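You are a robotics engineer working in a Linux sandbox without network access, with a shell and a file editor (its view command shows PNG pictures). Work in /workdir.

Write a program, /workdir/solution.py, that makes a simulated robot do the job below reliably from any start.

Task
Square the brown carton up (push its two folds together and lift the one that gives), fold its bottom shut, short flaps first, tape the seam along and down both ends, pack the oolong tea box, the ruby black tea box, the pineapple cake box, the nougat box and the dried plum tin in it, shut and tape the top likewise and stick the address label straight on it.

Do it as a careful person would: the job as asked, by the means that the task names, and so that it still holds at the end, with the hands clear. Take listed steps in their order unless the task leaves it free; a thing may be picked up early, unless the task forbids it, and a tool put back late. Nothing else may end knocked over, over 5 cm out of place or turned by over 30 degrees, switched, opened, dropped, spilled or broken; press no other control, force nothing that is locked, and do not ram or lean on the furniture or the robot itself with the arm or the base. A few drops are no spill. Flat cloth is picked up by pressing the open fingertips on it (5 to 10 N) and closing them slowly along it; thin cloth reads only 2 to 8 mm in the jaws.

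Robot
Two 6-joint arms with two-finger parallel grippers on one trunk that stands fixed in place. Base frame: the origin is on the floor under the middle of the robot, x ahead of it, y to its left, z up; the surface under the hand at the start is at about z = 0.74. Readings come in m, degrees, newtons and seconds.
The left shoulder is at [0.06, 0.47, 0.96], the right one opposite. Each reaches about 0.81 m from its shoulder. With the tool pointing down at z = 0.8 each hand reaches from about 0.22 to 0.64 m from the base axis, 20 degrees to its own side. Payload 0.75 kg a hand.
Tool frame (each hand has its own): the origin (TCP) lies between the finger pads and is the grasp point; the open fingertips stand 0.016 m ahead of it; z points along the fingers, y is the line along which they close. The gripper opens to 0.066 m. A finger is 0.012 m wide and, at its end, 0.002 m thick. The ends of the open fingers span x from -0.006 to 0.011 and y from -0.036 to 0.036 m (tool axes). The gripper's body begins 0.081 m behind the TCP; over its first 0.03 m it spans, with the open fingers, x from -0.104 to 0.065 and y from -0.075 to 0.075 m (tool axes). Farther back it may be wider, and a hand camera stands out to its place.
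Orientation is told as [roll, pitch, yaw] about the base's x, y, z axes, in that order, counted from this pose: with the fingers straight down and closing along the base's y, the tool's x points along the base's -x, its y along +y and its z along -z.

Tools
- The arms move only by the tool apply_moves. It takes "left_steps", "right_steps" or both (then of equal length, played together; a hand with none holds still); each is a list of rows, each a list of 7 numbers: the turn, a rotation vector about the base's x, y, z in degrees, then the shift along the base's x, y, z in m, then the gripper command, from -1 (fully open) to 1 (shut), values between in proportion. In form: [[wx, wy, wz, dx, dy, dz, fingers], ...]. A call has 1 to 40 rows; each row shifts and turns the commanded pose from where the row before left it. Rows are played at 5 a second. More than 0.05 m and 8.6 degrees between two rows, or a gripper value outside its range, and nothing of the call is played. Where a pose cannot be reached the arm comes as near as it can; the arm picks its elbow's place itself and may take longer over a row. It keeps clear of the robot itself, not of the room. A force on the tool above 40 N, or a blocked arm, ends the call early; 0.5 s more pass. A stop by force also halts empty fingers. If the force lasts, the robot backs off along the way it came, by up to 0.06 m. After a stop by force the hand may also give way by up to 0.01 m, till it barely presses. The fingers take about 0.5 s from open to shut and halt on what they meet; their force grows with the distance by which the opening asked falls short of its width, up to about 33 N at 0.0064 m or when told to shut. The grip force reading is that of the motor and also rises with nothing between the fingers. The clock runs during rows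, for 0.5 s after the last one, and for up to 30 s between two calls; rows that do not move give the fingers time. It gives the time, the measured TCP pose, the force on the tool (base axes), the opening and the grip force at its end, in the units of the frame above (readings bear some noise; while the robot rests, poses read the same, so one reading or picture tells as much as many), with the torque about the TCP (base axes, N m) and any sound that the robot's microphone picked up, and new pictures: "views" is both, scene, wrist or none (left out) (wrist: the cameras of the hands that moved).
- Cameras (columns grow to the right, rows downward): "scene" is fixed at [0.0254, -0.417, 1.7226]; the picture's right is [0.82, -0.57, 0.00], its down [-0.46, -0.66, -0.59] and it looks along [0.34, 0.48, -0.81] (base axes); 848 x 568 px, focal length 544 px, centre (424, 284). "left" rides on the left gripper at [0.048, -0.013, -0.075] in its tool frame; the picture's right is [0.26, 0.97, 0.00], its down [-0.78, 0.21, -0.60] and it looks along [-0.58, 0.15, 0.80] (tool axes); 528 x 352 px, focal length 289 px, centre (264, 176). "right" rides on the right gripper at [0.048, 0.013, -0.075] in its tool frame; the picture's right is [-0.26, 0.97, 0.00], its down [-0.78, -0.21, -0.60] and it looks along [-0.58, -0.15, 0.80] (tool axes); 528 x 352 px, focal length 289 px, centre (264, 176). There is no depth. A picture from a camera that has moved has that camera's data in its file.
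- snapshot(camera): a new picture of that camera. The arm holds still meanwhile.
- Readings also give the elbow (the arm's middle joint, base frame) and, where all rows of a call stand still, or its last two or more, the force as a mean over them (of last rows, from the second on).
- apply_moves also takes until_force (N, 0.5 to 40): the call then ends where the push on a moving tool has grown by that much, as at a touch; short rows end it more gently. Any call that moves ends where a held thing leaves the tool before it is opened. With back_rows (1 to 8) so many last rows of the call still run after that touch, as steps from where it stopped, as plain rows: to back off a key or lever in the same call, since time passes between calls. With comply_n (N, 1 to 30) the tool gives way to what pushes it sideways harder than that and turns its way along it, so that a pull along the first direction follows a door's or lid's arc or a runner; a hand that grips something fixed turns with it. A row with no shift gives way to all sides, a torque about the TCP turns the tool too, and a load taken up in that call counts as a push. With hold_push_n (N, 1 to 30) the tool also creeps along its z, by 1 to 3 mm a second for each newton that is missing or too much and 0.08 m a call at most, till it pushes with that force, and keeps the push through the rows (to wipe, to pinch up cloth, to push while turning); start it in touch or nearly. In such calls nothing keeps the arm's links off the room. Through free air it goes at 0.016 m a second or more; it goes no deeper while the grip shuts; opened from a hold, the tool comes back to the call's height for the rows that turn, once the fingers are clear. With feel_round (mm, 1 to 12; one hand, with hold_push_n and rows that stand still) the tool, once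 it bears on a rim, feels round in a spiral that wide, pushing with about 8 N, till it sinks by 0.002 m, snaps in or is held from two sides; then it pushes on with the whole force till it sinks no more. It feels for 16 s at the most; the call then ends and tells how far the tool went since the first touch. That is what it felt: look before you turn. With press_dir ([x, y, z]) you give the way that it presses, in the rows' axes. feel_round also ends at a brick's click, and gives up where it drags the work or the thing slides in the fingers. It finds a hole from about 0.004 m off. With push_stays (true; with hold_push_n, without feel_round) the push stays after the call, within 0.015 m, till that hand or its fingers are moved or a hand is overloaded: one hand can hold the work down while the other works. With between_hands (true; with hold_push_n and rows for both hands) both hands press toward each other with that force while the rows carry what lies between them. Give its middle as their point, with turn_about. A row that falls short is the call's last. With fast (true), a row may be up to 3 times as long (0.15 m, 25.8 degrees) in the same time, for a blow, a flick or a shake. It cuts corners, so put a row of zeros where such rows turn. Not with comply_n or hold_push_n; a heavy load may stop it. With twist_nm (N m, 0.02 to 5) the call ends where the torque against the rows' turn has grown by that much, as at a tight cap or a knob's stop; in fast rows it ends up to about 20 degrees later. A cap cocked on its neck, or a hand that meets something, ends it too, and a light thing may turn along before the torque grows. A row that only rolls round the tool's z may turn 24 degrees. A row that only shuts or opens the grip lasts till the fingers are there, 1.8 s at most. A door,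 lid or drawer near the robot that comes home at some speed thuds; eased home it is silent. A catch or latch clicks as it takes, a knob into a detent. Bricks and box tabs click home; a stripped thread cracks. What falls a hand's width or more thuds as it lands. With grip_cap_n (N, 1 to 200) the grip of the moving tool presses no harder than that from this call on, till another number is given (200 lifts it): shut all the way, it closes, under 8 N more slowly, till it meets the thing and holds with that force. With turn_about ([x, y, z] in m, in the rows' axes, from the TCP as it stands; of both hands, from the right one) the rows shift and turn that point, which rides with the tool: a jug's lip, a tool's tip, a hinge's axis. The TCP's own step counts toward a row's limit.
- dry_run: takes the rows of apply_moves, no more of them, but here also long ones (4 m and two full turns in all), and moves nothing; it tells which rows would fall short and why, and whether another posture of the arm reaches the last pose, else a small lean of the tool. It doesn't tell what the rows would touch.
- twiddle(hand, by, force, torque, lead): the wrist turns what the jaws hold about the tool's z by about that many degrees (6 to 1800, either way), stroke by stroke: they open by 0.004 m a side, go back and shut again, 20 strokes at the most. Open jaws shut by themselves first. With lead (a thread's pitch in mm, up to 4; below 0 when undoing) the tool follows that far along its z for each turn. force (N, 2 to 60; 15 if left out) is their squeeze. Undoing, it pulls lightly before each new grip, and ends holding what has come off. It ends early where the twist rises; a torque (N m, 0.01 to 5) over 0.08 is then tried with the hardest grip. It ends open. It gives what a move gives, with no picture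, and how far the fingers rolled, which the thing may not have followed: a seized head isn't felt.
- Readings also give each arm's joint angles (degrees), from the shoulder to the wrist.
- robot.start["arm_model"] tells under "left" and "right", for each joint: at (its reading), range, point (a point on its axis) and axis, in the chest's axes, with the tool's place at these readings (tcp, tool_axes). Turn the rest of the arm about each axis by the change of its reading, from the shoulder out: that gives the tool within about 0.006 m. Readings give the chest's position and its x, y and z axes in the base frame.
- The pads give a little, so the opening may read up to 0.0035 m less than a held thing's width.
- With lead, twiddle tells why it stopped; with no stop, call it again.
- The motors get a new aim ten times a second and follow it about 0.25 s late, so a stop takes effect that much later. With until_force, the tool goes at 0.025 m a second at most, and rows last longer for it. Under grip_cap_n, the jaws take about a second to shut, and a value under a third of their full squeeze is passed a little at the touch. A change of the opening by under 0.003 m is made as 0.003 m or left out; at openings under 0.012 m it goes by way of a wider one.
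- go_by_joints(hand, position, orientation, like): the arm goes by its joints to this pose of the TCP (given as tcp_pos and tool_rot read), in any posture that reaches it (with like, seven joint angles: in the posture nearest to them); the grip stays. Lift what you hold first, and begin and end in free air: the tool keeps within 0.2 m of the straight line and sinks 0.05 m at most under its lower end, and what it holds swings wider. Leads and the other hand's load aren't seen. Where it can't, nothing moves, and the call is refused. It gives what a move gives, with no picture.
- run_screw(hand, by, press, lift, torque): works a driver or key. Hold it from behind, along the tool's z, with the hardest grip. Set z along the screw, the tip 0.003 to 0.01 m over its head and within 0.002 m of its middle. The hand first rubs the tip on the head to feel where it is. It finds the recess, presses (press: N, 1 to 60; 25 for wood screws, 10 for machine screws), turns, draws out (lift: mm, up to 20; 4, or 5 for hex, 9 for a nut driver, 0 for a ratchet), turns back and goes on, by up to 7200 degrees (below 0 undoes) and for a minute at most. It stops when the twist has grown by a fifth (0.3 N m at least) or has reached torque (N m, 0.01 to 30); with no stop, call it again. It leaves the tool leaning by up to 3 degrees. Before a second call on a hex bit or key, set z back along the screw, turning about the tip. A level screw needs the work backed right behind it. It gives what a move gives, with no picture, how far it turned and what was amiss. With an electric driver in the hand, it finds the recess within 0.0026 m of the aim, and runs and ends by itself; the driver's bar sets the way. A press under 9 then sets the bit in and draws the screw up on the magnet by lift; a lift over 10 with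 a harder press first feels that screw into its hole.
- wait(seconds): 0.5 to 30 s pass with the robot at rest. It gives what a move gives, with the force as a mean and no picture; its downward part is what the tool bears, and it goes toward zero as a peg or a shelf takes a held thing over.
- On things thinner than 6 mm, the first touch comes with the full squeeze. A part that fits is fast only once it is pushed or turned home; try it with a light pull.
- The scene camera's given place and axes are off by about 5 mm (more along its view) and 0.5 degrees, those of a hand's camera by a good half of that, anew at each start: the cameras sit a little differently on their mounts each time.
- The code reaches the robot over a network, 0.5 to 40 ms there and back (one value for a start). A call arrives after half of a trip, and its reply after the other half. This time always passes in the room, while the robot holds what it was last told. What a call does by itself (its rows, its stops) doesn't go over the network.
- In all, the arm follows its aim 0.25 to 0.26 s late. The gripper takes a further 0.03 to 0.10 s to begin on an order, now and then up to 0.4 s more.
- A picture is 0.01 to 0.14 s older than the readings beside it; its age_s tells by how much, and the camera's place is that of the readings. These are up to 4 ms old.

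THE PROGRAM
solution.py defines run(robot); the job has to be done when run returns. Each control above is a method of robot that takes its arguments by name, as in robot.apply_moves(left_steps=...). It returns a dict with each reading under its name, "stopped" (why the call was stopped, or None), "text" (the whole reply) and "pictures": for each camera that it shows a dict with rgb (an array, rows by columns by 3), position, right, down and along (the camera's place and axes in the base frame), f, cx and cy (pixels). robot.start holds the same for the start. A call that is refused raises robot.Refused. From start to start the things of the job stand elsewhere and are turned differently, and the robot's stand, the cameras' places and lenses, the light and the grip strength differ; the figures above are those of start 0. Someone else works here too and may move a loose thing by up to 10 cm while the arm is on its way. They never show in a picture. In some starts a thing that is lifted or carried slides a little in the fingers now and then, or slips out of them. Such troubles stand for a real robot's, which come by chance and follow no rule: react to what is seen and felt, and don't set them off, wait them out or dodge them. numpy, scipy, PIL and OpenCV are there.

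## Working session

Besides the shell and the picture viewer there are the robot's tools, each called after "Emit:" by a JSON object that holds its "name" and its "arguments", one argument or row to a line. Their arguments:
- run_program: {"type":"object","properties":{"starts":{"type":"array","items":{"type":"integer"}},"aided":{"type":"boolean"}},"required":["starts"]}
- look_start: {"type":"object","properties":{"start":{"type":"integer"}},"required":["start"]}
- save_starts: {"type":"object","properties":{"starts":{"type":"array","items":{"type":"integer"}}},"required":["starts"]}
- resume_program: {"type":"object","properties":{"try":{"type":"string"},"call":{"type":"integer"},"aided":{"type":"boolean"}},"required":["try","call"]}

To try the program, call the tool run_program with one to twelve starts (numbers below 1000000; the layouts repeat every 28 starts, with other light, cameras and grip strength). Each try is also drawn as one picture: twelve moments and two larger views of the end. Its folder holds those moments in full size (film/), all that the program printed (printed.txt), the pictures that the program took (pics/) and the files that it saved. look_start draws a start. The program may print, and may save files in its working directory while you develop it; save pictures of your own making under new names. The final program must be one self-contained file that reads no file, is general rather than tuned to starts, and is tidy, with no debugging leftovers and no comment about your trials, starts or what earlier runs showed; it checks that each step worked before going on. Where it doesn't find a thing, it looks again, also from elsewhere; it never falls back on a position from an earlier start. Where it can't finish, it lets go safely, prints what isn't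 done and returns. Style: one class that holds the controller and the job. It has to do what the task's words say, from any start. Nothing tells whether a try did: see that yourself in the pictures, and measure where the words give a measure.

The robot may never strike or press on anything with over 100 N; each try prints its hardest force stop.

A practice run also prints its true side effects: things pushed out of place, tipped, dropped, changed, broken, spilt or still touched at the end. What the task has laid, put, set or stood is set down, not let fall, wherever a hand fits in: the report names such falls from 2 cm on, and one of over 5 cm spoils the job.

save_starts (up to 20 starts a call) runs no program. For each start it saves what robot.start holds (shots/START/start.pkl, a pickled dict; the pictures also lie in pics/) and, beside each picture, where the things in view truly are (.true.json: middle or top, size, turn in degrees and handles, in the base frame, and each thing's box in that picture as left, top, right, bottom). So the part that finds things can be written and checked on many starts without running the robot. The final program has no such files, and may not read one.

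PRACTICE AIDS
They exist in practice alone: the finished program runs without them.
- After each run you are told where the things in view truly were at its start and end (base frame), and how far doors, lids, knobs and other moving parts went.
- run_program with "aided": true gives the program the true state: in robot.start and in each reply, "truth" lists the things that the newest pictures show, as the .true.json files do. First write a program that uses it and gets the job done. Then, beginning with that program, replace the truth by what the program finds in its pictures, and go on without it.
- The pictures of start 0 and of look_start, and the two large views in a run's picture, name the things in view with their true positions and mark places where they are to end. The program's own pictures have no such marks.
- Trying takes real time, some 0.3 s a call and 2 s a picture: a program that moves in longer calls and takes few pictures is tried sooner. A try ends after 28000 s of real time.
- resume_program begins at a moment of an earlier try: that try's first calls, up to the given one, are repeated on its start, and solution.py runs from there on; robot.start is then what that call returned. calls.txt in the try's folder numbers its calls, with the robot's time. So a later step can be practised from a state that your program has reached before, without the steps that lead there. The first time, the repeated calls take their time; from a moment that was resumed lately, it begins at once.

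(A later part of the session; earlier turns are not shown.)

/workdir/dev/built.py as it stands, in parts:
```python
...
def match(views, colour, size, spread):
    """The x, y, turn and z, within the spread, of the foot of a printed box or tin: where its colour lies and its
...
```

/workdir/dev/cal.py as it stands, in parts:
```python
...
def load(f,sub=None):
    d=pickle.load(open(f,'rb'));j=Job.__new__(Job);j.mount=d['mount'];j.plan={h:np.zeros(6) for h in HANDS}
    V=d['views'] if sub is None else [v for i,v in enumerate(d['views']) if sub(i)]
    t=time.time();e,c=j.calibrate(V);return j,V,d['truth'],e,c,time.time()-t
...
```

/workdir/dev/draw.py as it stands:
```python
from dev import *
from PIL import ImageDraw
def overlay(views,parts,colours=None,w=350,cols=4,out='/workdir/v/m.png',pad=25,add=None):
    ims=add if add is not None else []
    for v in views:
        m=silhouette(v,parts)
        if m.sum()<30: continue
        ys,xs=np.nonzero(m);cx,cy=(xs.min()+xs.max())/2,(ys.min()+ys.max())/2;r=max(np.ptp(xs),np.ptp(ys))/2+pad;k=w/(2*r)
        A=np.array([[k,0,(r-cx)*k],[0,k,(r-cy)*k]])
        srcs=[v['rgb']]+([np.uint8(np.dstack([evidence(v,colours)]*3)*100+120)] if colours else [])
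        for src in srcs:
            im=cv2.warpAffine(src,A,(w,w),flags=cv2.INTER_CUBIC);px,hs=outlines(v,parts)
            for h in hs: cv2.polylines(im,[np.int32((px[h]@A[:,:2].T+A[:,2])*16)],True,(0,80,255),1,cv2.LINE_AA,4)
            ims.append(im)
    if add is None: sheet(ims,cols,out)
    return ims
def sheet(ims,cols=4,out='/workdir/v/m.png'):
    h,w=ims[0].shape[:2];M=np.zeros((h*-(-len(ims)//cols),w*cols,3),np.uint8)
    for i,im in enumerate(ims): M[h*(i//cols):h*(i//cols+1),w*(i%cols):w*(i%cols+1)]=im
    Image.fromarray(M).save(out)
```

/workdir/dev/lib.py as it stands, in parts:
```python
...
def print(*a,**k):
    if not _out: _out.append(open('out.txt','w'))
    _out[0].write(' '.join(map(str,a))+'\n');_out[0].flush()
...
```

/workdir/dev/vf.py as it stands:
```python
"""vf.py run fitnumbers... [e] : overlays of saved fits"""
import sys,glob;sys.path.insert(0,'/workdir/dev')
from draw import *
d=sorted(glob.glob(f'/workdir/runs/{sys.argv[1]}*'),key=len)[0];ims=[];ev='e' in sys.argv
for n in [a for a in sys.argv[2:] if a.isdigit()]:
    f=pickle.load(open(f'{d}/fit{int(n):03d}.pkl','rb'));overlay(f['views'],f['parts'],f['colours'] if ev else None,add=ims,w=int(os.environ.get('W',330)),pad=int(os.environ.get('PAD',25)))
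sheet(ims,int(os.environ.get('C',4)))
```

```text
truly, at the start (base frame, m): brown carton middle [0.47, 0.205, 0.742], turned -90.0 degrees; oolong tea box middle [0.585, 0.496, 0.766], turned -91.0 degrees; brown carton inside top [0.425, 0.205, 0.818], turned -90.0 degrees; ruby black tea box middle [0.583, 0.402, 0.766], turned -91.0 degrees; pineapple cake box middle [0.472, 0.498, 0.764], turned -91.0 degrees; nougat box middle [0.47, 0.404, 0.764], turned -91.0 degrees; dried plum tin middle [0.374, 0.453, 0.766], turned -91.0 degrees; address label middle [0.454, -0.32, 0.815], turned -90.0 degrees; brown carton back bottom flap middle [0.381, 0.055, 0.751], turned to 0.0 degrees (shut 90.0, open 0.0); brown carton back wall middle [0.47, 0.055, 0.751], turned to 178.0 degrees (shut 90.0, open 0.0); brown carton right wall middle [0.47, 0.02, 0.744], turned to 2.0 degrees (shut 90.0, open 0.0); brown carton front bottom flap middle [0.381, 0.205, 0.742], turned to 0.0 degrees (shut 90.0, open 0.0); brown carton left bottom flap middle [0.385, 0.24, 0.748], turned to 0.0 degrees (shut 90.0, open 0.0); brown carton back top flap middle [0.559, 0.055, 0.751], turned to 0.0 degrees (shut 90.0, open 0.0); red tape gun middle [0.497, -0.153, 0.769], turned 3.0 degrees; brown carton left wall middle [0.47, 0.24, 0.748], turned to 2.0 degrees (shut 90.0, open 0.0)
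truly, at the end (base frame, m): brown carton middle [0.319, 0.061, 0.866], turned -92.0 degrees; oolong tea box middle [0.585, 0.496, 0.766], turned -91.0 degrees; brown carton inside top [0.396, 0.059, 0.911], turned -92.0 degrees; ruby black tea box middle [0.583, 0.402, 0.766], turned -91.0 degrees; pineapple cake box middle [0.472, 0.498, 0.764], turned -91.0 degrees; nougat box middle [0.47, 0.404, 0.764], turned -91.0 degrees; dried plum tin middle [0.374, 0.453, 0.766], turned -91.0 degrees; address label middle [0.454, -0.32, 0.815], turned -90.0 degrees; brown carton left bottom flap middle [0.399, 0.133, 0.914], turned to 88.6 degrees (shut 90.0, open 0.0); brown carton right bottom flap middle [0.394, -0.014, 0.914], turned to 88.4 degrees (shut 90.0, open 0.0); brown carton right wall middle [0.393, -0.052, 0.866], turned to 90.4 degrees (shut 90.0, open 0.0); brown carton front bottom flap middle [0.355, 0.06, 0.932], turned to 67.4 degrees (shut 90.0, open 0.0); brown carton back bottom flap middle [0.437, 0.059, 0.93], turned to 70.7 degrees (shut 90.0, open 0.0); brown carton left wall middle [0.4, 0.171, 0.866], turned to 90.4 degrees (shut 90.0, open 0.0); brown carton back wall middle [0.473, 0.058, 0.866], turned to 89.6 degrees (shut 90.0, open 0.0); brown carton right top flap middle [0.393, -0.052, 0.782], turned to -0.0 degrees (shut 90.0, open 0.0)
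truly, parts that move: brown carton back bottom flap turns from 90 (shut) to 0 (open) degrees: 0 at the start, -7.7 to 76.7 on the way, 70.7 at the end; brown carton back wall turns from 90 (shut) to 0 (open) degrees: 178 at the start, 45 to 178 on the way, 89.6 at the end; brown carton right wall turns from 90 (shut) to 0 (open) degrees: 2 at the start, 2 to 135 on the way, 90.4 at the end; brown carton front bottom flap turns from 90 (shut) to 0 (open) degrees: 0 at the start, -1.3 to 69.8 on the way, 67.4 at the end; brown carton left bottom flap turns from 90 (shut) to 0 (open) degrees: 0 at the start, -6.4 to 133.7 on the way, 88.6 at the end; brown carton back top flap turns from 90 (shut) to 0 (open) degrees: 0 at the start, -0.1 to 2.4 on the way, 0.4 at the end; brown carton left wall turns from 90 (shut) to 0 (open) degrees: 2 at the start, 2 to 135 on the way, 90.4 at the end; brown carton left top flap turns from 90 (shut) to 0 (open) degrees: 0 at the start, -0.2 to 0 on the way, -0.2 at the end

start 8: the program ran to its end; ended at 404 s after 278 calls; force stops 0; side effects: parcel gun is still touched; picture: runs/095_start8/film.png
truly, at the start (base frame, m): brown carton middle [0.42, 0.155, 0.742], turned -90.0 degrees; oolong tea box middle [0.516, 0.434, 0.766], turned -99.0 degrees; brown carton inside top [0.375, 0.155, 0.818], turned -90.0 degrees; ruby black tea box middle [0.502, 0.341, 0.766], turned -99.0 degrees; pineapple cake box middle [0.404, 0.451, 0.764], turned -99.0 degrees; nougat box middle [0.39, 0.358, 0.764], turned -99.0 degrees; dried plum tin middle [0.301, 0.419, 0.766], turned -99.0 degrees; address label middle [0.356, -0.391, 0.815], turned -87.0 degrees; brown carton back bottom flap middle [0.331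, 0.005, 0.751], turned to 0.0 degrees (shut 90.0, open 0.0); brown carton right bottom flap middle [0.335, -0.03, 0.744], turned to -0.0 degrees (shut 90.0, open 0.0); brown carton back wall middle [0.42, 0.005, 0.751], turned to 178.0 degrees (shut 90.0, open 0.0); brown carton right wall middle [0.42, -0.03, 0.744], turned to 2.0 degrees (shut 90.0, open 0.0); brown carton front bottom flap middle [0.331, 0.155, 0.742], turned to 0.0 degrees (shut 90.0, open 0.0); brown carton left bottom flap middle [0.335, 0.19, 0.748], turned to 0.0 degrees (shut 90.0, open 0.0); brown carton back top flap middle [0.509, 0.005, 0.751], turned to 0.0 degrees (shut 90.0, open 0.0); brown carton right top flap middle [0.505, -0.03, 0.744], turned to -0.0 degrees (shut 90.0, open 0.0)
truly, at the end (base frame, m): brown carton middle [0.294, -0.248, 0.9], turned -90.0 degrees; oolong tea box middle [0.516, 0.434, 0.766], turned -99.0 degrees; brown carton inside top [0.369, -0.268, 0.943], turned -90.0 degrees; ruby black tea box middle [0.502, 0.341, 0.766], turned -99.0 degrees; pineapple cake box middle [0.404, 0.451, 0.764], turned -99.0 degrees; nougat box middle [0.39, 0.358, 0.764], turned -99.0 degrees; dried plum tin middle [0.301, 0.419, 0.766], turned -99.0 degrees; address label middle [0.356, -0.391, 0.815], turned -87.0 degrees; red tape gun middle [0.378, -0.223, 1.121], turned 84.0 degrees; brown carton left bottom flap middle [0.37, -0.2, 0.977], turned to 89.9 degrees (shut 90.0, open 0.0); brown carton back bottom flap middle [0.407, -0.266, 0.952], turned to 90.0 degrees (shut 90.0, open 0.0); brown carton front bottom flap middle [0.33, -0.27, 0.947], turned to 90.2 degrees (shut 90.0, open 0.0); brown carton right bottom flap middle [0.367, -0.333, 0.915], turned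 to 89.9 degrees (shut 90.0, open 0.0); brown carton left wall middle [0.37, -0.145, 0.951], turned to 92.4 degrees (shut 90.0, open 0.0); brown carton back wall middle [0.447, -0.245, 0.908], turned to 87.6 degrees (shut 90.0, open 0.0); brown carton right wall middle [0.371, -0.348, 0.856], turned to 92.4 degrees (shut 90.0, open 0.0)
truly, parts that move: brown carton back bottom flap turns from 90 (shut) to 0 (open) degrees: 0 at the start, -7.8 to 90.2 on the way, 90 at the end; brown carton right bottom flap turns from 90 (shut) to 0 (open) degrees: -0 at the start, -2.4 to 133.8 on the way, 89.9 at the end; brown carton back wall turns from 90 (shut) to 0 (open) degrees: 178 at the start, 45 to 178 on the way, 87.6 at the end; brown carton right wall turns from 90 (shut) to 0 (open) degrees: 2 at the start, 2 to 135 on the way, 92.4 at the end; brown carton front bottom flap turns from 90 (shut) to 0 (open) degrees: 0 at the start, -4.6 to 90.3 on the way, 90.2 at the end; brown carton left bottom flap turns from 90 (shut) to 0 (open) degrees: 0 at the start, -1 to 134.3 on the way, 89.9 at the end; brown carton back top flap turns from 90 (shut) to 0 (open) degrees: 0 at the start, -0.1 to 7.4 on the way, 2.1 at the end; brown carton right top flap turns from 90 (shut) to 0 (open) degrees: -0 at the start, -0.9 to -0 on the way, -0.9 at the end

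start 12: the program ran to its end; ended at 1126 s after 729 calls; force stops 0; side effects: none; picture: runs/095_start12/film.png
truly, at the start (base frame, m): brown carton middle [0.52, 0.155, 0.742], turned -90.0 degrees; oolong tea box middle [0.606, 0.439, 0.766], turned -93.0 degrees; brown carton inside top [0.475, 0.155, 0.818], turned -90.0 degrees; ruby black tea box middle [0.601, 0.346, 0.766], turned -93.0 degrees; pineapple cake box middle [0.493, 0.446, 0.764], turned -93.0 degrees; nougat box middle [0.488, 0.352, 0.764], turned -93.0 degrees; dried plum tin middle [0.394, 0.404, 0.766], turned -93.0 degrees; address label middle [0.534, -0.393, 0.815], turned -83.0 degrees; brown carton back bottom flap middle [0.431, 0.005, 0.751], turned to 0.0 degrees (shut 90.0, open 0.0); brown carton front bottom flap middle [0.431, 0.155, 0.742], turned to 0.0 degrees (shut 90.0, open 0.0); brown carton left bottom flap middle [0.435, 0.19, 0.748], turned to 0.0 degrees (shut 90.0, open 0.0); brown carton back wall middle [0.52, 0.005, 0.751], turned to 178.0 degrees (shut 90.0, open 0.0); brown carton left wall middle [0.52, 0.19, 0.748], turned to 2.0 degrees (shut 90.0, open 0.0); white parts board middle [0.506, 0.398, 0.743], turned -93.0 degrees; brown carton back top flap middle [0.609, 0.005, 0.751], turned to 0.0 degrees (shut 90.0, open 0.0); red tape gun middle [0.51, -0.213, 0.769], turned 7.0 degrees
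truly, at the end (base frame, m): brown carton middle [0.478, 0.038, 0.792], turned -86.0 degrees; address label middle [0.377, 0.038, 0.845], turned 4.0 degrees; brown carton right top flap middle [0.408, -0.037, 0.839], turned to 90.0 degrees (shut 90.0, open 0.0); brown carton left top flap middle [0.395, 0.11, 0.839], turned to 90.0 degrees (shut 90.0, open 0.0); brown carton back top flap middle [0.363, 0.037, 0.843], turned to 90.3 degrees (shut 90.0, open 0.0); brown carton right wall middle [0.408, -0.075, 0.792], turned to 92.2 degrees (shut 90.0, open 0.0); brown carton left wall middle [0.394, 0.148, 0.792], turned to 92.2 degrees (shut 90.0, open 0.0); brown carton front top flap middle [0.44, 0.036, 0.843], turned to 90.0 degrees (shut 90.0, open 0.0); brown carton back wall middle [0.325, 0.035, 0.792], turned to 87.8 degrees (shut 90.0, open 0.0); red tape gun middle [0.504, -0.217, 0.769], turned 8.0 degrees
truly, parts that move: brown carton back bottom flap turns from 90 (shut) to 0 (open) degrees: 0 at the start, -8.3 to 90.3 on the way, 90 at the end; brown carton front bottom flap turns from 90 (shut) to 0 (open) degrees: 0 at the start, -1.7 to 90.3 on the way, 90 at the end; brown carton left bottom flap turns from 90 (shut) to 0 (open) degrees: 0 at the start, -5.2 to 133.7 on the way, 89.7 at the end; brown carton back wall turns from 90 (shut) to 0 (open) degrees: 178 at the start, 45 to 178 on the way, 87.8 at the end; brown carton left wall turns from 90 (shut) to 0 (open) degrees: 2 at the start, 2 to 135 on the way, 92.2 at the end; brown carton back top flap turns from 90 (shut) to 0 (open) degrees: 0 at the start, -99.1 to 90.3 on the way, 90.3 at the end; brown carton right bottom flap turns from 90 (shut) to 0 (open) degrees: -0 at the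 start, -1.5 to 133.2 on the way, 89.7 at the end; brown carton left top flap turns from 90 (shut) to 0 (open) degrees: 0 at the start, -97.1 to 133.7 on the way, 90 at the end
```

```bash
cd /workdir; for s in 1 16 2 4 9 24 3 5 15 26 8 12; do echo "== $s"; grep -E "FAILED|^#|   taped|gaping|stopped" runs/095_start$s/out.txt | cut -c1-220; grep SAVED runs/095_start$s/out.txt | tail -1; done
```

```text
== 1
   gaping False
   taped ####### ########################### .......
   taped ####### ########################### #######
  [371] !! stopped in row 4 (left hand): the force on the tool passed its limit at 41 N (the readings are from after the stop); the commanded pose is now the measured one
# trying again: stopped in row 4 (left hand): the force on the tool passed its limit at 41 N (the readings are from after the stop); the commanded pose is now the measured one
# trying again: the carton is not to be seen
# trying again: the nougat box is not to be seen
# trying again: the nougat box is not to be seen
# trying again: the nougat box is not to be seen
FAILED nougat Trouble('the nougat box is not packed') line [1393]
SAVED pineapple call 425
== 16
   gaping False
   taped ####### ########################### ###....
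   taped ####### ########################### #######
   gaping False
  [489] !! stopped in row 4 (right hand): the force on the tool passed its limit at 54 N (the readings are from after the stop); the commanded pose is now the measured one
FAILED taped2 Trouble('stopped in row 4 (right hand): the force on the tool passed its limit at 54 N (the readings are from after the stop); the commanded pose is now the measured one') line [1259, 1121, 639, 665]
SAVED folded2 call 479
== 2
   gaping False
   taped ####### ########################### .......
   taped ####### ########################### .......
FAILED but going on the tape does not cover the seam and both ends
   gaping False
   taped ####### ################........... #######
   taped ####### ########################### #######
   taped ####### ########################### #######
SAVED stuck call 660
== 4
   gaping False
   taped ......# ####################....... .......
FAILED taped Trouble('the right hand cannot reach') line [1264, 1234, 1185, 1153, 637]
SAVED folded call 148
== 9
   gaping False
FAILED taped Trouble('the carton is not to be seen') line [1265, 1253, 849, 804]
SAVED folded call 145
== 24
   gaping False
   taped ####### ########################### .......
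   taped ####### ########################### #######
FAILED turned Trouble('the right hand cannot reach') line [1303, 1298, 637]
SAVED taped call 327
== 3
FAILED square Trouble('the right hand is out of reach') line [997, 990, 849, 798, 791, 725, 639, 665]
SAVED stood call 84
== 5
   gaping False
FAILED taped Trouble('the carton is not to be seen') line [1265, 1253, 849, 804]
SAVED folded call 146
== 15
   gaping False
FAILED taped Trouble('the right hand cannot reach') line [1264, 1234, 1185, 1153, 637]
SAVED folded call 155
== 26
FAILED folded Trouble('the right hand is out of reach') line [1072, 693, 665]
SAVED short call 106
== 8
   gaping False
FAILED taped Trouble('the carton is not to be seen') line [1265, 1253, 849, 804]
SAVED folded call 143
== 12
   gaping False
   taped ....... ########################### .......
   taped ####### ########################### .......
   taped ####### ########################### #######
   gaping False
   taped ####### ################........... .......
   taped ####### ########################### .......
   taped ####### ########################### #######
SAVED stuck call 729
```

```bash
cd /workdir && sed -n '/SAVED folded/,$p' runs/095_start9/out.txt | sed 's/ e(/ e(/; s/^ *//' | cut -c1-150 | sed -n '18,175p'
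```

```text
GUN (2,4,942) phi=50 bank=-0 skew=0 | b=-31 p=-0.2 in(123,-37,211)
[178] !! heard: rip
[178] 282s roll r:(402,-99,1138) e(-3,-2,21) r(4,-1,-1) F(1,-1,8) w22 
Kbf=90 GUN (-3,5,930) phi=49 bank=0 skew=2 | b=-32 p=1.4 in(124,-30,210)
[180] !! heard: rip
[180] 283s roll r:(400,-141,1124) e(-4,0,17) r(3,0,-2) F(3,4,5) w22 
GUN (-4,-18,930) phi=44 bank=1 skew=1 | b=-31 p=3.4 in(122,-21,213)
[182] !! heard: rip, rip
[182] 286s roll r:(402,-224,1088) e(-5,-2,14) r(3,1,-2) F(3,4,2) w22 
GUN (-1,-65,929) phi=32 bank=0 skew=3 | b=-30 p=3.5 in(120,-20,213)
[184] !! heard: rip, rip
[184] 291s roll r:(399,-296,1065) e(-6,-3,6) r(0,-1,-1) F(4,1,-4) w22 
GUN (0,-149,891) phi=37 bank=1 skew=3 | b=-29 p=-3.3 in(115,-49,213)
[186] 292s roll r:(399,-310,1061) e(-5,-3,3) r(0,0,-1) F(0,0,-1) w22 
GUN (-3,-145,908) phi=30 bank=0 skew=3 | b=-30 p=-3.3 in(117,-49,212)
[188] 295s finish_strip l:(404,186,879) e(0,-1,-1) r(0,0,0) F(1,0,2) w66 
GUN (-3,-145,907) phi=30 bank=-0 skew=3 | b=-29 p=-3.4 in(115,-49,212)
[190] 296s finish_strip l:(405,161,880) e(1,-2,0) r(0,0,0) F(-3,3,1) w66 
carton(335,25,866,-90,90) GUN (-3,-143,905) phi=31 bank=0 skew=2 | b=-30 p=-4.0 in(116,-51,211)
[192] !! heard: rip
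[192] 298s roll r:(401,-291,1044) e(-3,-11,2) r(-2,-1,-2) F(1,-10,0) w23 
carton(337,32,867,-91,90) GUN (8,-124,895) phi=29 bank=1 skew=2 | b=-29 p=-6.6 in(113,-63,210)
[194] 299s finish_strip 
carton(334,32,867,-91,90) GUN (6,-124,893) phi=29 bank=0 skew=3 | b=-29 p=-6.7 in(114,-62,210)
[196] 301s roll r:(397,-289,1058) e(-2,-9,-2) r(-1,-1,-2) F(2,-6,-9) w23 
carton(334,32,876,-91,90) GUN (6,-121,912) phi=28 bank=0 skew=3 | b=-29 p=-6.5 in(113,-61,211)
[198] 303s roll r:(394,-290,1035) e(-3,-10,2) r(-2,-2,-2) F(0,-9,-1) w23 
carton(333,33,866,-91,90) GUN (8,-126,886) phi=29 bank=1 skew=3 | b=-29 p=-7.1 in(112,-64,211)
[200] !! heard: rip
[200] 305s roll r:(393,-290,1010) e(-3,-10,2) r(-2,-1,-2) F(0,-9,0) w23 
GUN (4,-124,862) phi=29 bank=1 skew=2 | b=-29 p=-6.6 in(113,-62,211)
[202] !! heard: snap
[202] 309s roll r:(394,-191,1096) e(0,-10,4) r(-1,-2,1) F(-4,-10,-4) w23 
GUN (4,-128,867) phi=59 bank=4 skew=-3 | b=-30 p=-6.8 in(115,-64,211)
[204] 311s roll r:(399,-259,1069) e(-4,-3,0) r(0,0,-1) F(5,3,-3) w23 
carton(332,28,866,-92,90) GUN (6,-136,871) phi=45 bank=1 skew=-1 | b=-30 p=-6.6 in(115,-63,210)
[206] 314s finish_strip 
GUN (20,-223,964) phi=51 bank=2 skew=-2 | b=-30 p=-6.4 in(115,-63,211)
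[209] 317s push_box 
GUN (20,-388,967) phi=50 bank=2 skew=-0 | b=-30 p=-6.5 in(116,-64,210)
[211] 321s push_box l:(407,-1,879) e(0,0,-1) r(0,0,0) F(-4,5,1) w66 
carton(333,-132,866,-93,90) GUN (17,-226,968) phi=50 bank=2 skew=-2 | b=-30 p=-6.1 in(117,-63,211)
[213] 323s push_box l:(408,35,989) e(1,0,-1) r(0,0,0) F(0,-1,-2) w66 
GUN (19,-226,969) phi=50 bank=2 skew=-1 | b=-30 p=-6.1 in(116,-62,211)
fit25 card n2 (406,-133,-2,93,89,89,91,89) q0.67 sd(0,1,0,1,4,3,6,6)
GUN (18,-226,969) phi=50 bank=2 skew=-1 | b=-30 p=-6.1 in(116,-62,211)
fit26 card n2 (406,-133,-2,93,89,89,91,89) q0.67 sd(0,1,0,1,3,3,5,6)
GUN (18,-226,969) phi=50 bank=2 skew=-2 | b=-30 p=-6.1 in(116,-62,211)
[219] 329s looks r:(388,-495,1178) e(-2,-2,4) r(1,0,-1) F(5,-3,-2) w23 
GUN (11,-229,966) phi=50 bank=2 skew=1 | b=-30 p=-5.8 in(115,-62,212)
fit27 maroon n3 (-33,-4,-19,-6) q0.36 sd(0,0,0,0)
GUN (11,-229,966) phi=50 bank=2 skew=1 | b=-30 p=-5.8 in(115,-62,212)
fit28 maroon n3 (-33,-4,-19,-6) q0.35 sd(0,0,0,0)
GUN (11,-229,966) phi=50 bank=2 skew=1 | b=-30 p=-5.8 in(115,-62,212)
in hand (126,-49,206)
GUN (11,-231,965) phi=50 bank=2 skew=1 | b=-30 p=-6.3 in(115,-64,212)
[226] 335s strip l:(361,-64,940) e(2,-3,17) r(-1,-1,0) F(-2,3,13) w19 
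carton(336,-133,866,-93,90) GUN (6,-228,965) phi=50 bank=1 skew=2 | b=-29 p=-5.9 in(116,-61,211)
[228] 340s hover r:(403,-36,1120) e(-4,-2,3) r(0,0,1) F(-4,-7,-8) w23 
GUN (8,144,874) phi=72 bank=4 skew=2 | b=-28 p=-6.1 in(112,-61,215)
[231] !! heard: rip
[231] 342s roll r:(401,-29,1124) e(-6,9,2) r(2,1,0) F(-4,-5,-9) w23 
GUN (6,126,872) phi=77 bank=4 skew=-2 | b=-28 p=5.1 in(116,-15,225)
[233] !! heard: rip
[233] 346s roll r:(410,-61,1150) e(-4,11,-3) r(1,1,0) F(5,13,0) w23 
GUN (15,127,904) phi=70 bank=4 skew=-1 | b=-28 p=5.4 in(115,-14,224)
[235] 348s roll r:(411,-102,1153) e(-1,7,0) r(1,1,0) F(4,8,2) w23 
GUN (18,126,919) phi=60 bank=4 skew=-0 | b=-29 p=5.5 in(115,-13,224)
[237] 352s roll r:(402,-152,1135) e(-3,7,6) r(3,1,-1) F(4,8,1) w23 
carton(334,-133,866,-93,90) GUN (13,122,926) phi=48 bank=3 skew=2 | b=-28 p=5.9 in(115,-11,223)
[239] 354s roll r:(402,-194,1130) e(-1,2,15) r(3,0,-1) F(4,5,4) w23 
GUN (21,93,932) phi=44 bank=4 skew=3 | b=-28 p=6.0 in(114,-11,223)
[241] !! heard: snap
[241] 357s roll r:(392,-292,1116) e(-1,1,14) r(3,0,-2) F(4,3,3) w23 
GUN (16,12,931) phi=39 bank=4 skew=3 | b=-29 p=5.9 in(115,-11,223)
[243] !! heard: rip, rip
[243] 361s roll r:(383,-393,1085) e(-2,-1,11) r(3,0,-1) F(0,1,2) w23 
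GUN (12,-63,931) phi=30 bank=4 skew=3 | b=-28 p=5.7 in(114,-12,222)
[245] !! heard: rip, rip
[245] 365s roll r:(377,-465,1067) e(-3,-2,8) r(1,-1,-1) F(-2,3,-6) w22 
GUN (10,-152,890) phi=37 bank=2 skew=5 | b=-28 p=-4.0 in(111,-53,220)
[247] 366s roll r:(374,-479,1064) e(-4,-2,6) r(1,0,-1) F(0,1,-2) w22 
GUN (5,-138,921) phi=27 bank=-0 skew=5 | b=-28 p=-4.6 in(112,-54,218)
[249] 372s finish_strip l:(410,16,879) e(-1,-1,0) r(0,0,0) F(1,0,2) w66 
carton(328,-138,866,-93,90) GUN (10,-131,922) phi=26 bank=-0 skew=5 | b=-28 p=-4.3 in(112,-54,218)
[251] 374s finish_strip l:(411,-9,879) e(0,-1,-1) r(0,0,0) F(-3,5,2) w66 
GUN (10,-130,922) phi=26 bank=-0 skew=5 | b=-28 p=-4.3 in(112,-53,218)
[253] 376s roll r:(377,-451,1050) e(-3,-2,8) r(2,0,-1) F(1,-2,1) w22 
carton(331,-135,867,-95,90) GUN (16,-92,929) phi=21 bank=0 skew=4 | b=-27 p=-2.1 in(110,-44,221)
[255] !! heard: snap
[255] 380s finish_strip 
GUN (5,82,930) phi=21 bank=0 skew=2 | b=-27 p=-1.8 in(109,-42,222)
[257] 382s roll r:(389,-278,1061) e(-2,-1,1) r(0,1,-1) F(1,0,-8) w22 
GUN (6,78,935) phi=23 bank=1 skew=2 | b=-27 p=-2.2 in(107,-43,221)
[259] 384s roll r:(389,-278,1043) e(-2,-1,10) r(2,1,-1) F(0,0,2) w22 
GUN (7,86,929) phi=19 bank=-0 skew=2 | b=-27 p=-0.6 in(109,-37,222)
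[261] !! heard: rip
[261] 386s roll r:(388,-278,1022) e(-2,0,14) r(3,1,-2) F(0,-1,4) w22 
GUN (10,93,929) phi=14 bank=1 skew=3 | b=-26 p=3.3 in(106,-20,225)
[263] !! heard: snap
[263] 390s roll r:(388,-179,1094) e(-2,-1,2) r(0,0,0) F(-3,-4,-6) w22 
carton(326,-255,866,-90,90) GUN (18,195,873) phi=54 bank=5 skew=4 | b=-27 p=-2.1 in(107,-45,225)
[265] 392s roll r:(397,-254,1070) e(-1,-1,1) r(0,0,0) F(5,3,-2) w22 
GUN (26,164,882) phi=41 bank=3 skew=6 | b=-27 p=-2.3 in(106,-45,223)
[267] 395s finish_strip 
carton(324,-260,866,-89,90) GUN (35,91,979) phi=43 bank=3 skew=7 | b=-27 p=-2.2 in(107,-45,224)
fit29 card n2 (397,60,0,90,89,89,91,89) q0.02 sd(11,4,7,3,6,6,6,6)
GUN (38,91,981) phi=43 bank=4 skew=7 | b=-26 p=-2.1 in(106,-45,225)
fit30 card n2 (384,27,-2,90,89,89,91,89) q0.05 sd(5,8,5,3,6,6,6,6)
GUN (38,91,981) phi=43 bank=4 skew=7 | b=-26 p=-2.1 in(106,-45,225)
fit31 card n2 (395,60,0,90,89,89,91,89) q0.02 sd(20,7,14,7,15,15,15,15)
GUN (38,91,981) phi=43 bank=4 skew=7 | b=-26 p=-2.1 in(106,-45,225)
fit32 card n2 (328,-52,31,91,88,89,82,89) q0.12 sd(2,2,1,3,5,15,3,15)
GUN (38,91,981) phi=43 bank=4 skew=7 | b=-26 p=-2.1 in(106,-45,225)
FAILED taped Trouble('the carton is not to be seen') line [1265, 1253, 849, 804]
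GUN (38,91,981) phi=43 bank=4 skew=7 | b=-26 p=-2.1 in(106,-45,225)
```

```bash
cd /workdir && cat > dev/rolls.py <<'E'
"""rolls.py run : roller places per roll stop"""
import sys,re,glob
for d in sorted(glob.glob(f'/workdir/runs/{sys.argv[1]}*')):
    L=open(d+'/out.txt').read().split('\n');o='';snd=''
    for i,l in enumerate(L):
        if 'heard' in l: snd+=''.join(w[0] for w in re.findall('rip|snap',l))
        if 'in hand' in l:
            m=re.search(r'b=(\S+) p=(\S+) in\((.*)\)',L[i+1]);f=[x for x in L[i-6:i] if 'maroon' in x]
            o+=f"\n  est{l.split('hand ')[1]} {re.search(r'n3 (.*) sd',f[-1]).group(1) if f else ''} true({m.group(3)}) b{m.group(1)} p{m.group(2)}\n   " if m else ''
        if re.match(r'\[\d+\] \d+s (roll|hover)',l):
            m=re.search(r'GUN \((\S+),(\S+),(\S+)\)',L[i+1])
            if m: o+=f"{m.group(1)}@{m.group(2)},{int(m.group(3))-918}{snd} "
            snd=''
        if '   taped' in l or 'FAILED' in l: o+='\n '+l[:70]
    print(d[14:],o)
E
python3 dev/rolls.py 095 | cut -c1-260
```

```text
095_start1 
  est(114,-32,213) (-30,0,-17,-6) q0.56 true(122,-37,214) b-30 p-1.2
   3@6,22 -1@2,11r -5@-18,12r -3@-65,12rr -5@-157,-34rr -7@-150,-14 7@-123,-25r 5@-121,-7 4@-124,-35 4@-124,-59r 4@-130,-52s 5@-135,-45 
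  est(119,-47,208) (-33,-4,-17,-11) q0.39 true(117,-60,213) b-29 p-6.9
   8@147,-43 -1@128,-47r 5@127,-18r 10@129,-6 8@125,5rr 9@98,12 5@19,12rr 5@-55,13rrr 4@-153,-35rr -1@-139,-5 13@-122,-22r 11@-122,-11 12@-124,-37 10@-124,-60r 8@-133,-57 7@-133,-51s 
    taped ####### ########################### .......
    taped ####### ########################### #######
 FAILED nougat Trouble('the nougat box is not packed') line [1393]
095_start12 
  est(115,-31,212) (-29,0,-17,-2) q0.45 true(122,-38,207) b-29 p-0.7
   7@2,27 -3@2,11r -6@-26,11r -6@-68,11r -6@-151,-31rr -6@-146,-13 4@-125,-21r 6@-119,2 5@-124,-30 1@-124,-54r 3@-128,-51s 2@-135,-40 
  est(114,-48,213) (-30,-4,-19,-6) q0.32 true(116,-62,207) b-28 p-6.6
   3@148,-36 1@126,-40 8@126,-7 12@122,4 7@113,11r 8@91,13 2@13,13rrr 0@-57,13rr 4@-153,-34rr -1@-137,-4 19@-123,-16 18@-119,1 19@-125,-29 19@-123,-53 18@-130,-52s 19@-137,-46 
    taped ....... ########################### .......
  est(111,-49,216) (-22,-4,-22,-10) q0.19 true(113,-62,214) b-26 p-6.4
   3@151,-43 -2@128,-41r 6@128,-9 10@123,5 6@118,10r 5@93,12 4@17,12rrr 0@-54,11rr 2@-147,-32rrr 0@-130,0 10@-120,3 -8@-106,10 -4@-92,11 -1@-82,10r 5@-49,11rr 5@-92,11r 
    taped ####### ########################### .......
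    taped ####### ########################### #######
  est(123,-32,209) (-31,0,-18,-2) q0.50 true(133,-37,201) b-32 p-0.4
   
  est(118,-48,210) (-31,-4,-19,-7) q0.38 true(122,-63,204) b-29 p-6.9
   
    taped ####### ################........... .......
  est(114,-49,215) (-29,-4,-21,-6) q0.43 true(114,-62,213) b-27 p-6.5
   
    taped ####### ########################### .......
    taped ####### ########################### #######
095_start15 
  est(141,-35,197) (-37,-1,-19,-5) q0.57 true(142,-38,199) b-37 p-1.3
   4@6,22 -5@4,11r -5@-21,11r 2@-69,12r -4@-163,-36rr -7@-155,-13 3@-124,-22r -1@-122,-7 -1@-124,-33 -2@-125,-59r -3@-132,-52s 1@-144,-48 
  est(158,-56,175) (-44,-6,-15,-7) q0.41 true(143,-66,193) b-39 p-8.1
   14@145,-47 11@127,-48r 15@130,-17r 20@129,-6 18@123,4 17@100,12 12@19,12sr 10@-55,11rr 7@-155,-38rsr 1@-135,0 5@-124,-35r 0@-124,-29 6@-124,-51 3@-125,-76 10@-146,-66 10@-146,-66 
 FAILED taped Trouble('the right hand cannot reach') line [1264, 1234, 
095_start16 
  est(116,-31,213) (-30,0,-18,-6) q0.57 true(118,-38,215) b-30 p-0.2
   5@0,18 6@3,12r 0@-21,11r 0@-61,13r 2@-158,-35rr 1@-153,-22 9@-123,-28r 7@-122,-13 5@-124,-38 7@-125,-63r 4@-131,-54s -2@-133,-49 
  est(116,-50,211) (-31,-4,-19,-10) q0.36 true(111,-64,216) b-28 p-6.4
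   18@149,-43 5@129,-41r 13@128,-10rr 17@124,4 11@119,10r 12@94,13 4@15,12rrr 1@-54,11rr 0@-113,10rrr -4@-126,6 11@-118,5 2@-120,4 0@-121,3 4@-119,2 1@-117,5 -15@-138,-37srsrs 
    taped ####### ########################### ###....
    taped ####### ########################### #######
 FAILED taped2 Trouble('stopped in row 4 (right hand): the force on the
095_start2 
  est(128,-32,205) (-33,0,-17,-5) q0.53 true(134,-36,203) b-33 p-0.8
   1@3,20 -1@2,12r -6@-23,12r -4@-68,11r -8@-145,-17rr -10@-142,1 -5@-119,4 -20@-108,11 -17@-92,12 -17@-83,12 -14@-49,12r -10@-91,12r 
  est(128,-47,202) (-32,-4,-17,-9) q0.44 true(134,-50,200) b-32 p-4.2
   4@150,-38rs -3@129,-43r 5@129,-11r 8@123,4r 6@117,10r 7@92,12 2@11,12rrr -3@-60,12rr -3@-149,-26rr -8@-134,5 1@-120,3 -2@-123,4 35@-115,8 63@-117,7 76@-137,-16s 81@-165,-14 
    taped ####### ########################### .......
    taped ####### ########################### .......
 FAILED but going on the tape does not cover the seam and both ends
  est(104,-32,216) (-27,0,-15,-4) q0.42 true(108,-37,215) b-25 p-1.0
   
  est(102,-51,215) (-27,-4,-17,-8) q0.41 true(105,-58,214) b-24 p-6.5
   
    taped ####### ################........... #######
  est(92,-54,227) (-24,-5,-24,-9) q0.40 true(96,-58,222) b-21 p-6.4
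   
    taped ####### ########################### #######
    taped ####### ########################### #######
095_start24 
  est(84,-31,229) (-21,0,-19,-4) q0.37 true(84,-36,230) b-19 p-0.4
   
  est(116,-33,214) (-29,0,-19,-4) q0.48 true(123,-36,214) b-30 p-0.6
   1@6,18 -1@6,12r -4@-18,12r -3@-64,10rr -7@-150,-28rr -5@-147,-9 10@-123,-24r 7@-120,-7 7@-124,-34 8@-123,-55r 8@-129,-52s 12@-136,-46 
  est(115,-49,212) (-27,-5,-19,-10) q0.34 true(116,-58,213) b-28 p-6.1
   4@147,-45 -2@128,-45r 6@126,-17r 7@127,-4r 6@123,4r 10@96,11 7@19,13rr 4@-55,11rr 1@-120,6rrr -3@-128,5 6@-120,3 -3@-122,10 15@-127,4 16@-131,-5 15@-132,9 10@-170,-10 
    taped ####### ########################### .......
    taped ####### ########################### #######
 FAILED turned Trouble('the right hand cannot reach') line [1303, 1298,
095_start26 
 FAILED folded Trouble('the right hand is out of reach') line [1072, 69
095_start3 
 FAILED square Trouble('the right hand is out of reach') line [997, 990
095_start4 
  est(144,-30,193) (-39,0,-16,-10) q0.50 true(138,-44,201) b-37 p-1.6
   8@2,20 8@8,12r 11@-14,12r 12@-60,13rr 6@-157,-40rr 8@-153,-24 10@-122,-30r 7@-122,-14 8@-124,-41 6@-123,-64r 7@-130,-54s 9@-140,-52 
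  est(149,-54,183) (-42,-5,-15,-13) q0.46 true(135,-68,202) b-37 p-7.6
   20@149,-43 14@128,-49 21@129,-20r 21@129,-9 22@124,3 19@103,13 12@20,12sr 6@-53,10rr 5@-111,12rrr 4@-133,-5 14@-122,-38 13@-124,-25 15@-124,-50 14@-124,-74 19@-142,-64 15@-139,-59 
    taped ......# ####################....... .......
  est(166,-57,173) (-46,-6,-20,-11) q0.39 true(148,-71,196) b-40 p-8.2
   25@147,-50s 13@128,-49 22@128,-19 22@128,-8 23@124,5 17@100,13 8@21,12rr 8@-52,13rr 1@-115,9rrr -8@-137,-8 4@-123,-42r 4@-124,-29 2@-126,-52 -1@-125,-75 13@-141,-57s 13@-141,-57 
 FAILED taped Trouble('the right hand cannot reach') line [1264, 1234, 
095_start5 
  est(118,-33,210) (-30,0,-17,-2) q0.54 true(122,-37,211) b-30 p-1.0
   -2@0,21 -1@4,12r -3@-20,11r -1@-68,11rr -6@-152,-27rr -6@-147,-8 2@-125,-23r -2@-122,-6 -6@-123,-32 -4@-124,-58r 7@-130,-53s 6@-138,-45 
  est(118,-50,208) (-31,-4,-18,-7) q0.37 true(116,-58,211) b-29 p-5.7
   2@156,-43 -4@129,-45r 3@129,-13rr 8@127,2 4@123,6r 8@95,12 7@18,12rrr 4@-56,12r 0@-143,-21sr -4@-128,12 2@-88,10 -9@69,19s -5@73,11 -2@85,12r 0@113,11r 5@163,-34s 
 FAILED taped Trouble('the carton is not to be seen') line [1265, 1253,
095_start8 
  est(90,-35,225) (-23,-1,-18,-4) q0.39 true(93,-34,228) b-22 p-1.0
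   
  est(118,-30,213) (-30,0,-18,-4) q0.50 true(123,-32,216) b-30 p-0.4
   10@1,14 6@5,12r 4@-19,12r 9@-62,12rr 2@-147,-28rr 0@-145,-10 18@-123,-23r 13@-122,-9 14@-123,-34 13@-124,-61r 8@-131,-52s 7@-132,-45 
  est(114,-50,216) (-30,-4,-22,-8) q0.35 true(112,-58,220) b-27 p-6.5
   7@148,-40 3@128,-45r 13@128,-15r 16@125,0 10@120,6r 11@96,12 9@14,12rrr 4@-59,13rr -1@-150,-27 -2@-134,8 3@-87,11sr -1@75,16s -2@82,11 0@93,13rr 13@164,-46s 17@144,-30 
 FAILED taped Trouble('the carton is not to be seen') line [1265, 1253,
095_start9 
  est(125,-32,209) (-32,0,-19,-2) q0.57 true(123,-40,210) b-31 p-0.7
   2@4,24 -3@5,12r -4@-18,12r -1@-65,11rr 0@-149,-27rr -3@-145,-10 8@-124,-23r 6@-121,-6 8@-126,-32 4@-124,-56r 4@-128,-51s 6@-136,-47 
  est(126,-49,206) (-33,-4,-19,-6) q0.35 true(115,-64,212) b-30 p-6.3
   8@144,-44 6@126,-46r 15@127,-14r 18@126,1 13@122,8 21@93,14 16@12,13s 12@-63,13rr 10@-152,-28rr 5@-138,3 16@-92,11 6@78,17s 7@86,11 10@93,11r 18@195,-45s 26@164,-36 
 FAILED taped Trouble('the carton is not to be seen') line [1265, 1253,
```

```bash
cd /workdir && grep -h -B1 -A1 "out of reach" runs/095_start3/out.txt runs/095_start26/out.txt | cut -c1-330; grep -h "out of reach" runs/095_start*/log.txt | cut -c1-420; echo; sed -n '/SAVED folded2/,$p' runs/095_start16/out.txt | cut -c1-200; grep -n "GUN\|scarlet" runs/095_start16/out.txt | sed -n '1,6p'|cut -c1-200; grep -A12 "put_gun_back" runs/095_start16/out.txt | grep -v "^ *$" | cut -c1-160 | head -20
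```

```text
[94] 176s through l:(464,100,1047) e(2,2,-2) r(1,0,0) F(-6,4,-3) w25 r:(316,-5,1047) e(8,4,-3) r(-2,2,0) F(1,0,-3) w25 
  [95] !! right hand out of reach, approached as far as the arm can: row 9 (row 9: joint 5 at its end (1 is at the shoulder); short by 0.005 m and 1.0 degrees)
FAILED square Trouble('the right hand is out of reach') line [997, 990, 849, 798, 791, 725, 639, 665]
       carton(310,27,866,-91,90) Kbf=0 Kw=87 lw=93 rw=93 
--
       Kbf=72 
  [132] !! right hand out of reach, approached as far as the arm can: row 1 (row 1: the arm can't take that pose from this posture; short by 0.0 m and 3.0 degrees)
FAILED folded Trouble('the right hand is out of reach') line [1072, 693, 665]
       carton(319,61,866,-92,90) fbf=67 
right hand out of reach, approached as far as the arm can: row 1 (row 1: the arm can't take that pose from this posture; short by 0.0 m and 3.0 degrees)
right hand out of reach, approached as far as the arm can: row 9 (row 9: joint 5 at its end (1 is at the shoulder); short by 0.005 m and 1.0 degrees)

SAVED folded2 call 479
   fit64 scarlet n2 (341,-176,2,0) q0.00 sd(50,50,20,4)
   fit65 scarlet n2 (321,-254,2,2) q0.80 sd(1,1,0,2)
[485] 742s approach r:(318,-252,840) e(-3,1,0) r(0,0,0) F(1,2,1) w66 
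   fit66 scarlet n2 (320,-254,1,4) q0.75 sd(1,0,0,1)
   fit67 scarlet n2 (320,-254,1,4) q0.75 sd(1,0,0,1)
  [489] !! stopped in row 4 (right hand): the force on the tool passed its limit at 54 N (the readings are from after the stop); the commanded pose is now the measured one
[489] 745s take_gun r:(323,-254,833) e(0,0,0) r(0,0,0) F(-1,0,6) w66 
FAILED taped2 Trouble('stopped in row 4 (right hand): the force on the tool passed its limit at 54 N (the readings are from after the stop); the commanded pose is now the measured one') line [1259, 11
6:   fit5 scarlet n21 (341,-176,2,4) q0.88 sd(0,0,0,0)
7:   fit6 scarlet n21 (341,-176,2,4) q0.88 sd(0,0,0,0)
90:   fit19 scarlet n2 (343,-176,2,2) q0.81 sd(1,1,0,1)
92:   fit20 scarlet n2 (343,-176,2,2) q0.81 sd(1,1,0,1)
94:   fit21 scarlet n2 (341,-177,2,4) q0.89 sd(1,0,0,1)
95:   fit22 scarlet n2 (341,-177,2,4) q0.89 sd(1,0,0,1)
[271] 412s put_gun_back r:(544,-171,1077) e(-3,0,4) r(1,1,1) F(-5,-6,-6) w22 
[273] 419s put_gun_back r:(321,-182,796) e(-1,-5,14) r(1,0,0) F(1,2,1) w22 
[276] 423s put_gun_back r:(322,-181,896) e(0,-4,14) r(1,0,0) F(-1,-1,-4) w66 
   fit31 card n3 (377,61,-3,91,82,86,86,90) q0.80 sd(0,0,0,0,2,2,2,6)
   fit32 card n3 (377,61,-3,91,82,86,86,90) q0.80 sd(0,0,0,0,2,2,2,6)
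   taped ####### ########################### #######
SAVED taped call 286
  swing left (-19,0,139,77,-38,91)
  swing right (45,7,130,-34,-18,-112)
[289] 436s quarter_turn l:(381,215,848) e(-1,0,0) r(0,0,0) F(-3,2,3) w20 r:(364,-90,848) e(-3,2,0) r(0,0,0) F(-3,-4,3) w20 
[291] 438s quarter_turn l:(389,194,847) e(9,10,0) r(0,0,2) F(-4,15,6) w19 r:(376,-70,848) e(8,-8,0) r(0,1,-1) F(-6,-19,8) w19 
[292] 447s quarter_turn l:(389,193,822) e(6,9,2) r(0,0,1) F(-6,12,7) w20 r:(376,-72,818) e(5,-10,-1) r(-1,0,0) F(-8,-13,8) w19 
[293] 448s quarter_turn l:(384,215,818) e(0,0,-1) r(0,0,0) F(6,-1,-4) w20 r:(372,-95,819) e(2,-3,-1) r(0,0,0) F(5,4,-3) w20 
[294] 454s quarter_turn l:(382,220,849) e(0,0,0) r(0,0,0) F(2,0,3) w20 r:(369,-98,849) e(2,-2,0) r(0,0,0) F(3,1,3) w20 
[295] 454s quarter_turn l:(381,215,820) e(0,0,2) r(0,0,0) F(-3,2,4) w20 r:(368,-93,818) e(1,-1,0) r(0,0,0) F(-2,-3,2) w20 
```

```bash
cd /workdir && sed -n '/SAVED spread/,$p' runs/095_start1/out.txt | sed 's/^ *//' | grep -v "^fit" | cut -c1-170 | head -120
```

```text
SAVED spread call 330
-> (520,413,765) -12 guess (415,363,766)
[336] 521s approach l:(470,424,832) e(1,1,2) r(0,0,0) F(1,-1,2) w66 
-> (520,412,765) -11 guess (520,413,765)
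[340] 523s pick l:(508,413,816) e(-1,-2,-1) r(0,0,0) F(-4,1,1) w66 
[342] 525s pick l:(520,411,779) e(0,-1,1) r(0,0,0) F(-4,1,2) w66 
[344] 529s pick l:(520,411,926) e(0,-1,-3) r(0,0,0) F(0,-1,-4) w51 
[345] 533s set_down l:(367,-18,924) e(-2,0,-1) r(0,0,0) F(-4,6,-2) w51 
tea(367,-15,911,179,17) 
-> (369,-14,910) -91 guess (371,-18,911)
[351] 538s set_down l:(386,-18,857) e(-1,1,2) r(0,0,0) F(1,-2,2) w51 
[352] 540s set_down l:(413,-38,787) e(1,2,1) r(0,0,0) F(1,-1,0) w51 
[354] 544s set_down l:(369,-18,927) e(0,0,1) r(0,0,0) F(1,0,-4) w60 
carton(455,15,792,-89,90) tea(415,-35,766,-180,0) 
SAVED oolong call 355
-> (511,293,762) 72 guess (415,363,766)
[361] 554s approach l:(496,243,829) e(1,0,3) r(0,0,0) F(2,-1,2) w66 
-> (517,311,758) 75 guess (511,293,762)
[365] 556s approach l:(494,241,856) e(-1,-2,-1) r(0,0,0) F(0,0,-3) w66 
[366] 557s approach l:(504,261,822) e(1,1,0) r(0,0,0) F(1,-1,2) w66 
-> (520,316,753) 74 guess (517,311,758)
[369] 558s pick l:(517,307,810) e(0,2,-1) r(0,0,0) F(6,-3,-2) w66 
[371] !! stopped in row 4 (left hand): the force on the tool passed its limit at 41 N (the readings are from after the stop); the commanded pose is now the measured one
[371] 562s pick l:(526,308,804) e(0,0,0) r(0,0,0) F(0,-1,6) w66 
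# trying again: stopped in row 4 (left hand): the force on the tool passed its limit at 41 N (the readings are from after the stop); the commanded pose is now the measure
[372] 563s pack l:(529,306,944) e(3,-2,14) r(-1,-1,0) F(0,-1,-2) w66 
tin(306,408,766,-102,0) nougat(391,342,764,-102,0) cake(410,434,764,-102,0) tea(505,320,766,-102,0) board(415,385,743,-102,0) 
-> (509,321,764) -11 guess (415,363,766)
[378] 572s approach l:(460,328,845) e(2,-3,16) r(-1,0,0) F(2,0,2) w66 
-> (509,320,765) -11 guess (509,321,764)
[383] 575s pick l:(497,323,813) e(0,1,-3) r(0,0,0) F(-4,3,1) w66 
[386] 578s pick l:(509,322,781) e(0,1,3) r(0,0,0) F(-5,2,2) w66 
[388] 582s pick l:(515,323,926) e(7,2,-3) r(0,0,1) F(1,-1,-4) w51 
[389] 586s set_down l:(376,71,926) e(8,-1,1) r(0,-4,0) F(-3,7,-2) w51 
tea(368,70,909,-15,17) 
-> (370,69,910) 77 guess (372,73,911)
[395] 591s set_down l:(388,74,857) e(-1,-1,1) r(0,0,0) F(-4,6,1) w51 
[396] 593s set_down l:(412,77,788) e(-2,-1,2) r(0,0,0) F(-4,6,0) w51 
[398] 597s set_down l:(373,72,927) e(1,-4,2) r(0,0,0) F(0,0,-4) w60 
tea(415,74,766,0,0) 
SAVED ruby call 399
-> (413,434,763) -11 guess (415,363,764)
[405] 607s approach l:(358,443,832) e(-4,-1,7) r(-2,1,1) F(1,0,2) w66 
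-> (413,434,763) -11 guess (413,434,763)
[411] 610s pick l:(400,436,811) e(-1,-1,-2) r(0,0,0) F(-4,0,2) w66 
[413] 612s pick l:(412,434,775) e(-1,-1,1) r(0,0,0) F(-4,-1,2) w66 
[415] 616s pick l:(419,436,919) e(6,2,-5) r(1,0,0) F(0,0,-4) w50 
[416] 620s set_down l:(390,-17,901) e(8,-1,-14) r(2,-1,3) F(-5,7,-1) w50 
cake(377,-14,902,-180,0) 
-> (381,-15,902) -89 guess (381,-15,902)
[421] 624s set_down l:(370,-16,850) e(1,2,1) r(1,0,0) F(-5,6,0) w50 
[422] 627s set_down l:(350,-52,784) e(1,0,2) r(0,0,1) F(-2,2,6) w49 
[424] 631s set_down l:(384,-19,915) e(3,-1,0) r(0,0,0) F(0,1,-3) w58 
tea(423,-37,766,176,0) cake(341,-51,764,-178,0) 
SAVED pineapple call 425
-> (394,344,763) -11 guess (415,363,764)
[435] 642s approach l:(339,355,839) e(-11,2,6) r(-1,0,-1) F(0,0,2) w66 
-> (394,342,763) -12 guess (394,344,763)
[440] 646s pick l:(387,343,812) e(-1,0,-2) r(0,0,0) F(-4,1,1) w66 
[441] 647s pick l:(392,342,774) e(-2,-1,0) r(0,0,0) F(-3,2,2) w66 
[443] 650s pick l:(402,343,918) e(7,1,-7) r(0,0,1) F(-1,-1,-4) w50 
[444] 654s set_down l:(390,22,904) e(8,-2,-11) r(2,-1,3) F(-4,7,0) w50 
carton(443,-157,792,-82,90) nougat(378,25,906,-180,17) tea(420,-214,766,-176,0) cake(341,-238,764,-170,0) tea(397,-105,766,8,0) 
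# trying again: the carton is not to be seen
[450] 658s pack l:(385,23,929) e(3,-1,-1) r(0,0,0) F(0,0,-4) w50 
[451] !! heard: thud
nougat(410,122,757,153,180) 
# trying again: the nougat box is not to be seen
[463] 677s pack l:(232,529,1036) e(2,-2,-6) r(1,1,1) F(-1,-1,-1) w66 
# trying again: the nougat box is not to be seen
[476] 694s pack l:(232,529,1037) e(2,-3,-5) r(1,1,1) F(-2,-2,-2) w66 
# trying again: the nougat box is not to be seen
[489] 713s pack l:(232,530,1036) e(1,-2,-6) r(1,0,1) F(-1,-1,-1) w66 
FAILED nougat Trouble('the nougat box is not packed') line [1393]
```

```bash
cd /workdir && cat > dev/hist.py <<'E'
"""hist.py run : how loose things moved, by the truth in the saved fits"""
import sys,glob,pickle,numpy as np
for d in sorted(glob.glob(f'/workdir/runs/{sys.argv[1]}*')):
    old={};o=''
    for fn in sorted(glob.glob(d+'/fit*.pkl')):
        f=pickle.load(open(fn,'rb'))
        for n,t in f['truth'].items():
            if 'centre' in t and 'carton' not in n and t['centre'][2]<.9:
                v=np.array([*t['centre'][:2],t['yaw']/1000])*1000
                if n in old and np.abs(v-old[n])[:2].max()>8 and (v[1]>150 or 'gun' in n or 'label' in n or 'leaf' in n): o+=f"{fn[-7:-4]}:{f.get('by','')} {n} {np.int32(old[n])}->{np.int32(v)}; "
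                old[n]=v
    print(d[14:],o)
E
python3 dev/hist.py 095; grep -n "fit.* red\|fit.* green\|fit.* pink\|fit.* yellow\|fit.* blue" runs/095_start1/out.txt | head -8;  W=380 C=4 python3 dev/vf.py 095_start1 $(grep "fit.* red" runs/095_start1/out.txt | head -2 | sed 's/ *fit\([0-9]*\).*/\1/') 
```

```text
095_start1 035:locate red tape gun [ 415 -264   10]->[ 416 -282   11]; 
095_start12 037:locate red tape gun [ 510 -213    7]->[ 501 -218   10]; 096:locate address label [ 534 -393  -83]->[377  38   4]; 
095_start15 
095_start16 031:locate red tape gun [ 423 -159    2]->[ 401 -170    3]; 033:locate red tape gun [ 401 -170    3]->[ 398 -189    3]; 062:locate red tape gun [ 398 -189    3]->[ 402 -236    2]; 
095_start2 031:locate red tape gun [ 466 -219    4]->[ 455 -227    5]; 092:locate address label [ 437 -394  -74]->[335  40   6]; 
095_start24 039:locate red tape gun [ 412 -217    2]->[ 396 -230    2]; 
095_start26 
095_start3 
095_start4 
095_start5 
095_start8 
095_start9 
257:   fit39 green n2 (90,52,38) (104,50,-12,-1) c0.42 q0.71
260:   fit40 green n2 (90,52,38) (1,-1,1,0) c0.42 q0.74
269:   fit43 green n1 (90,52,38) (-4,-2,-1,0) c0.59 q0.64
276:   fit44 red n2 (90,52,38) (96,-70,72,-4) c0.28 q0.48
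279:   fit45 red n2 (90,52,38) (19,0,3,-4) c0.42 q0.52
283:   fit46 red n2 (90,52,38) (5,-1,-1,-4) c0.41 q0.51
290:   fit47 red n2 (90,52,38) (94,-42,-11,-2) c0.28 q0.70
294:   fit48 red n2 (90,52,38) (0,-1,0,1) c0.41 q0.72
```

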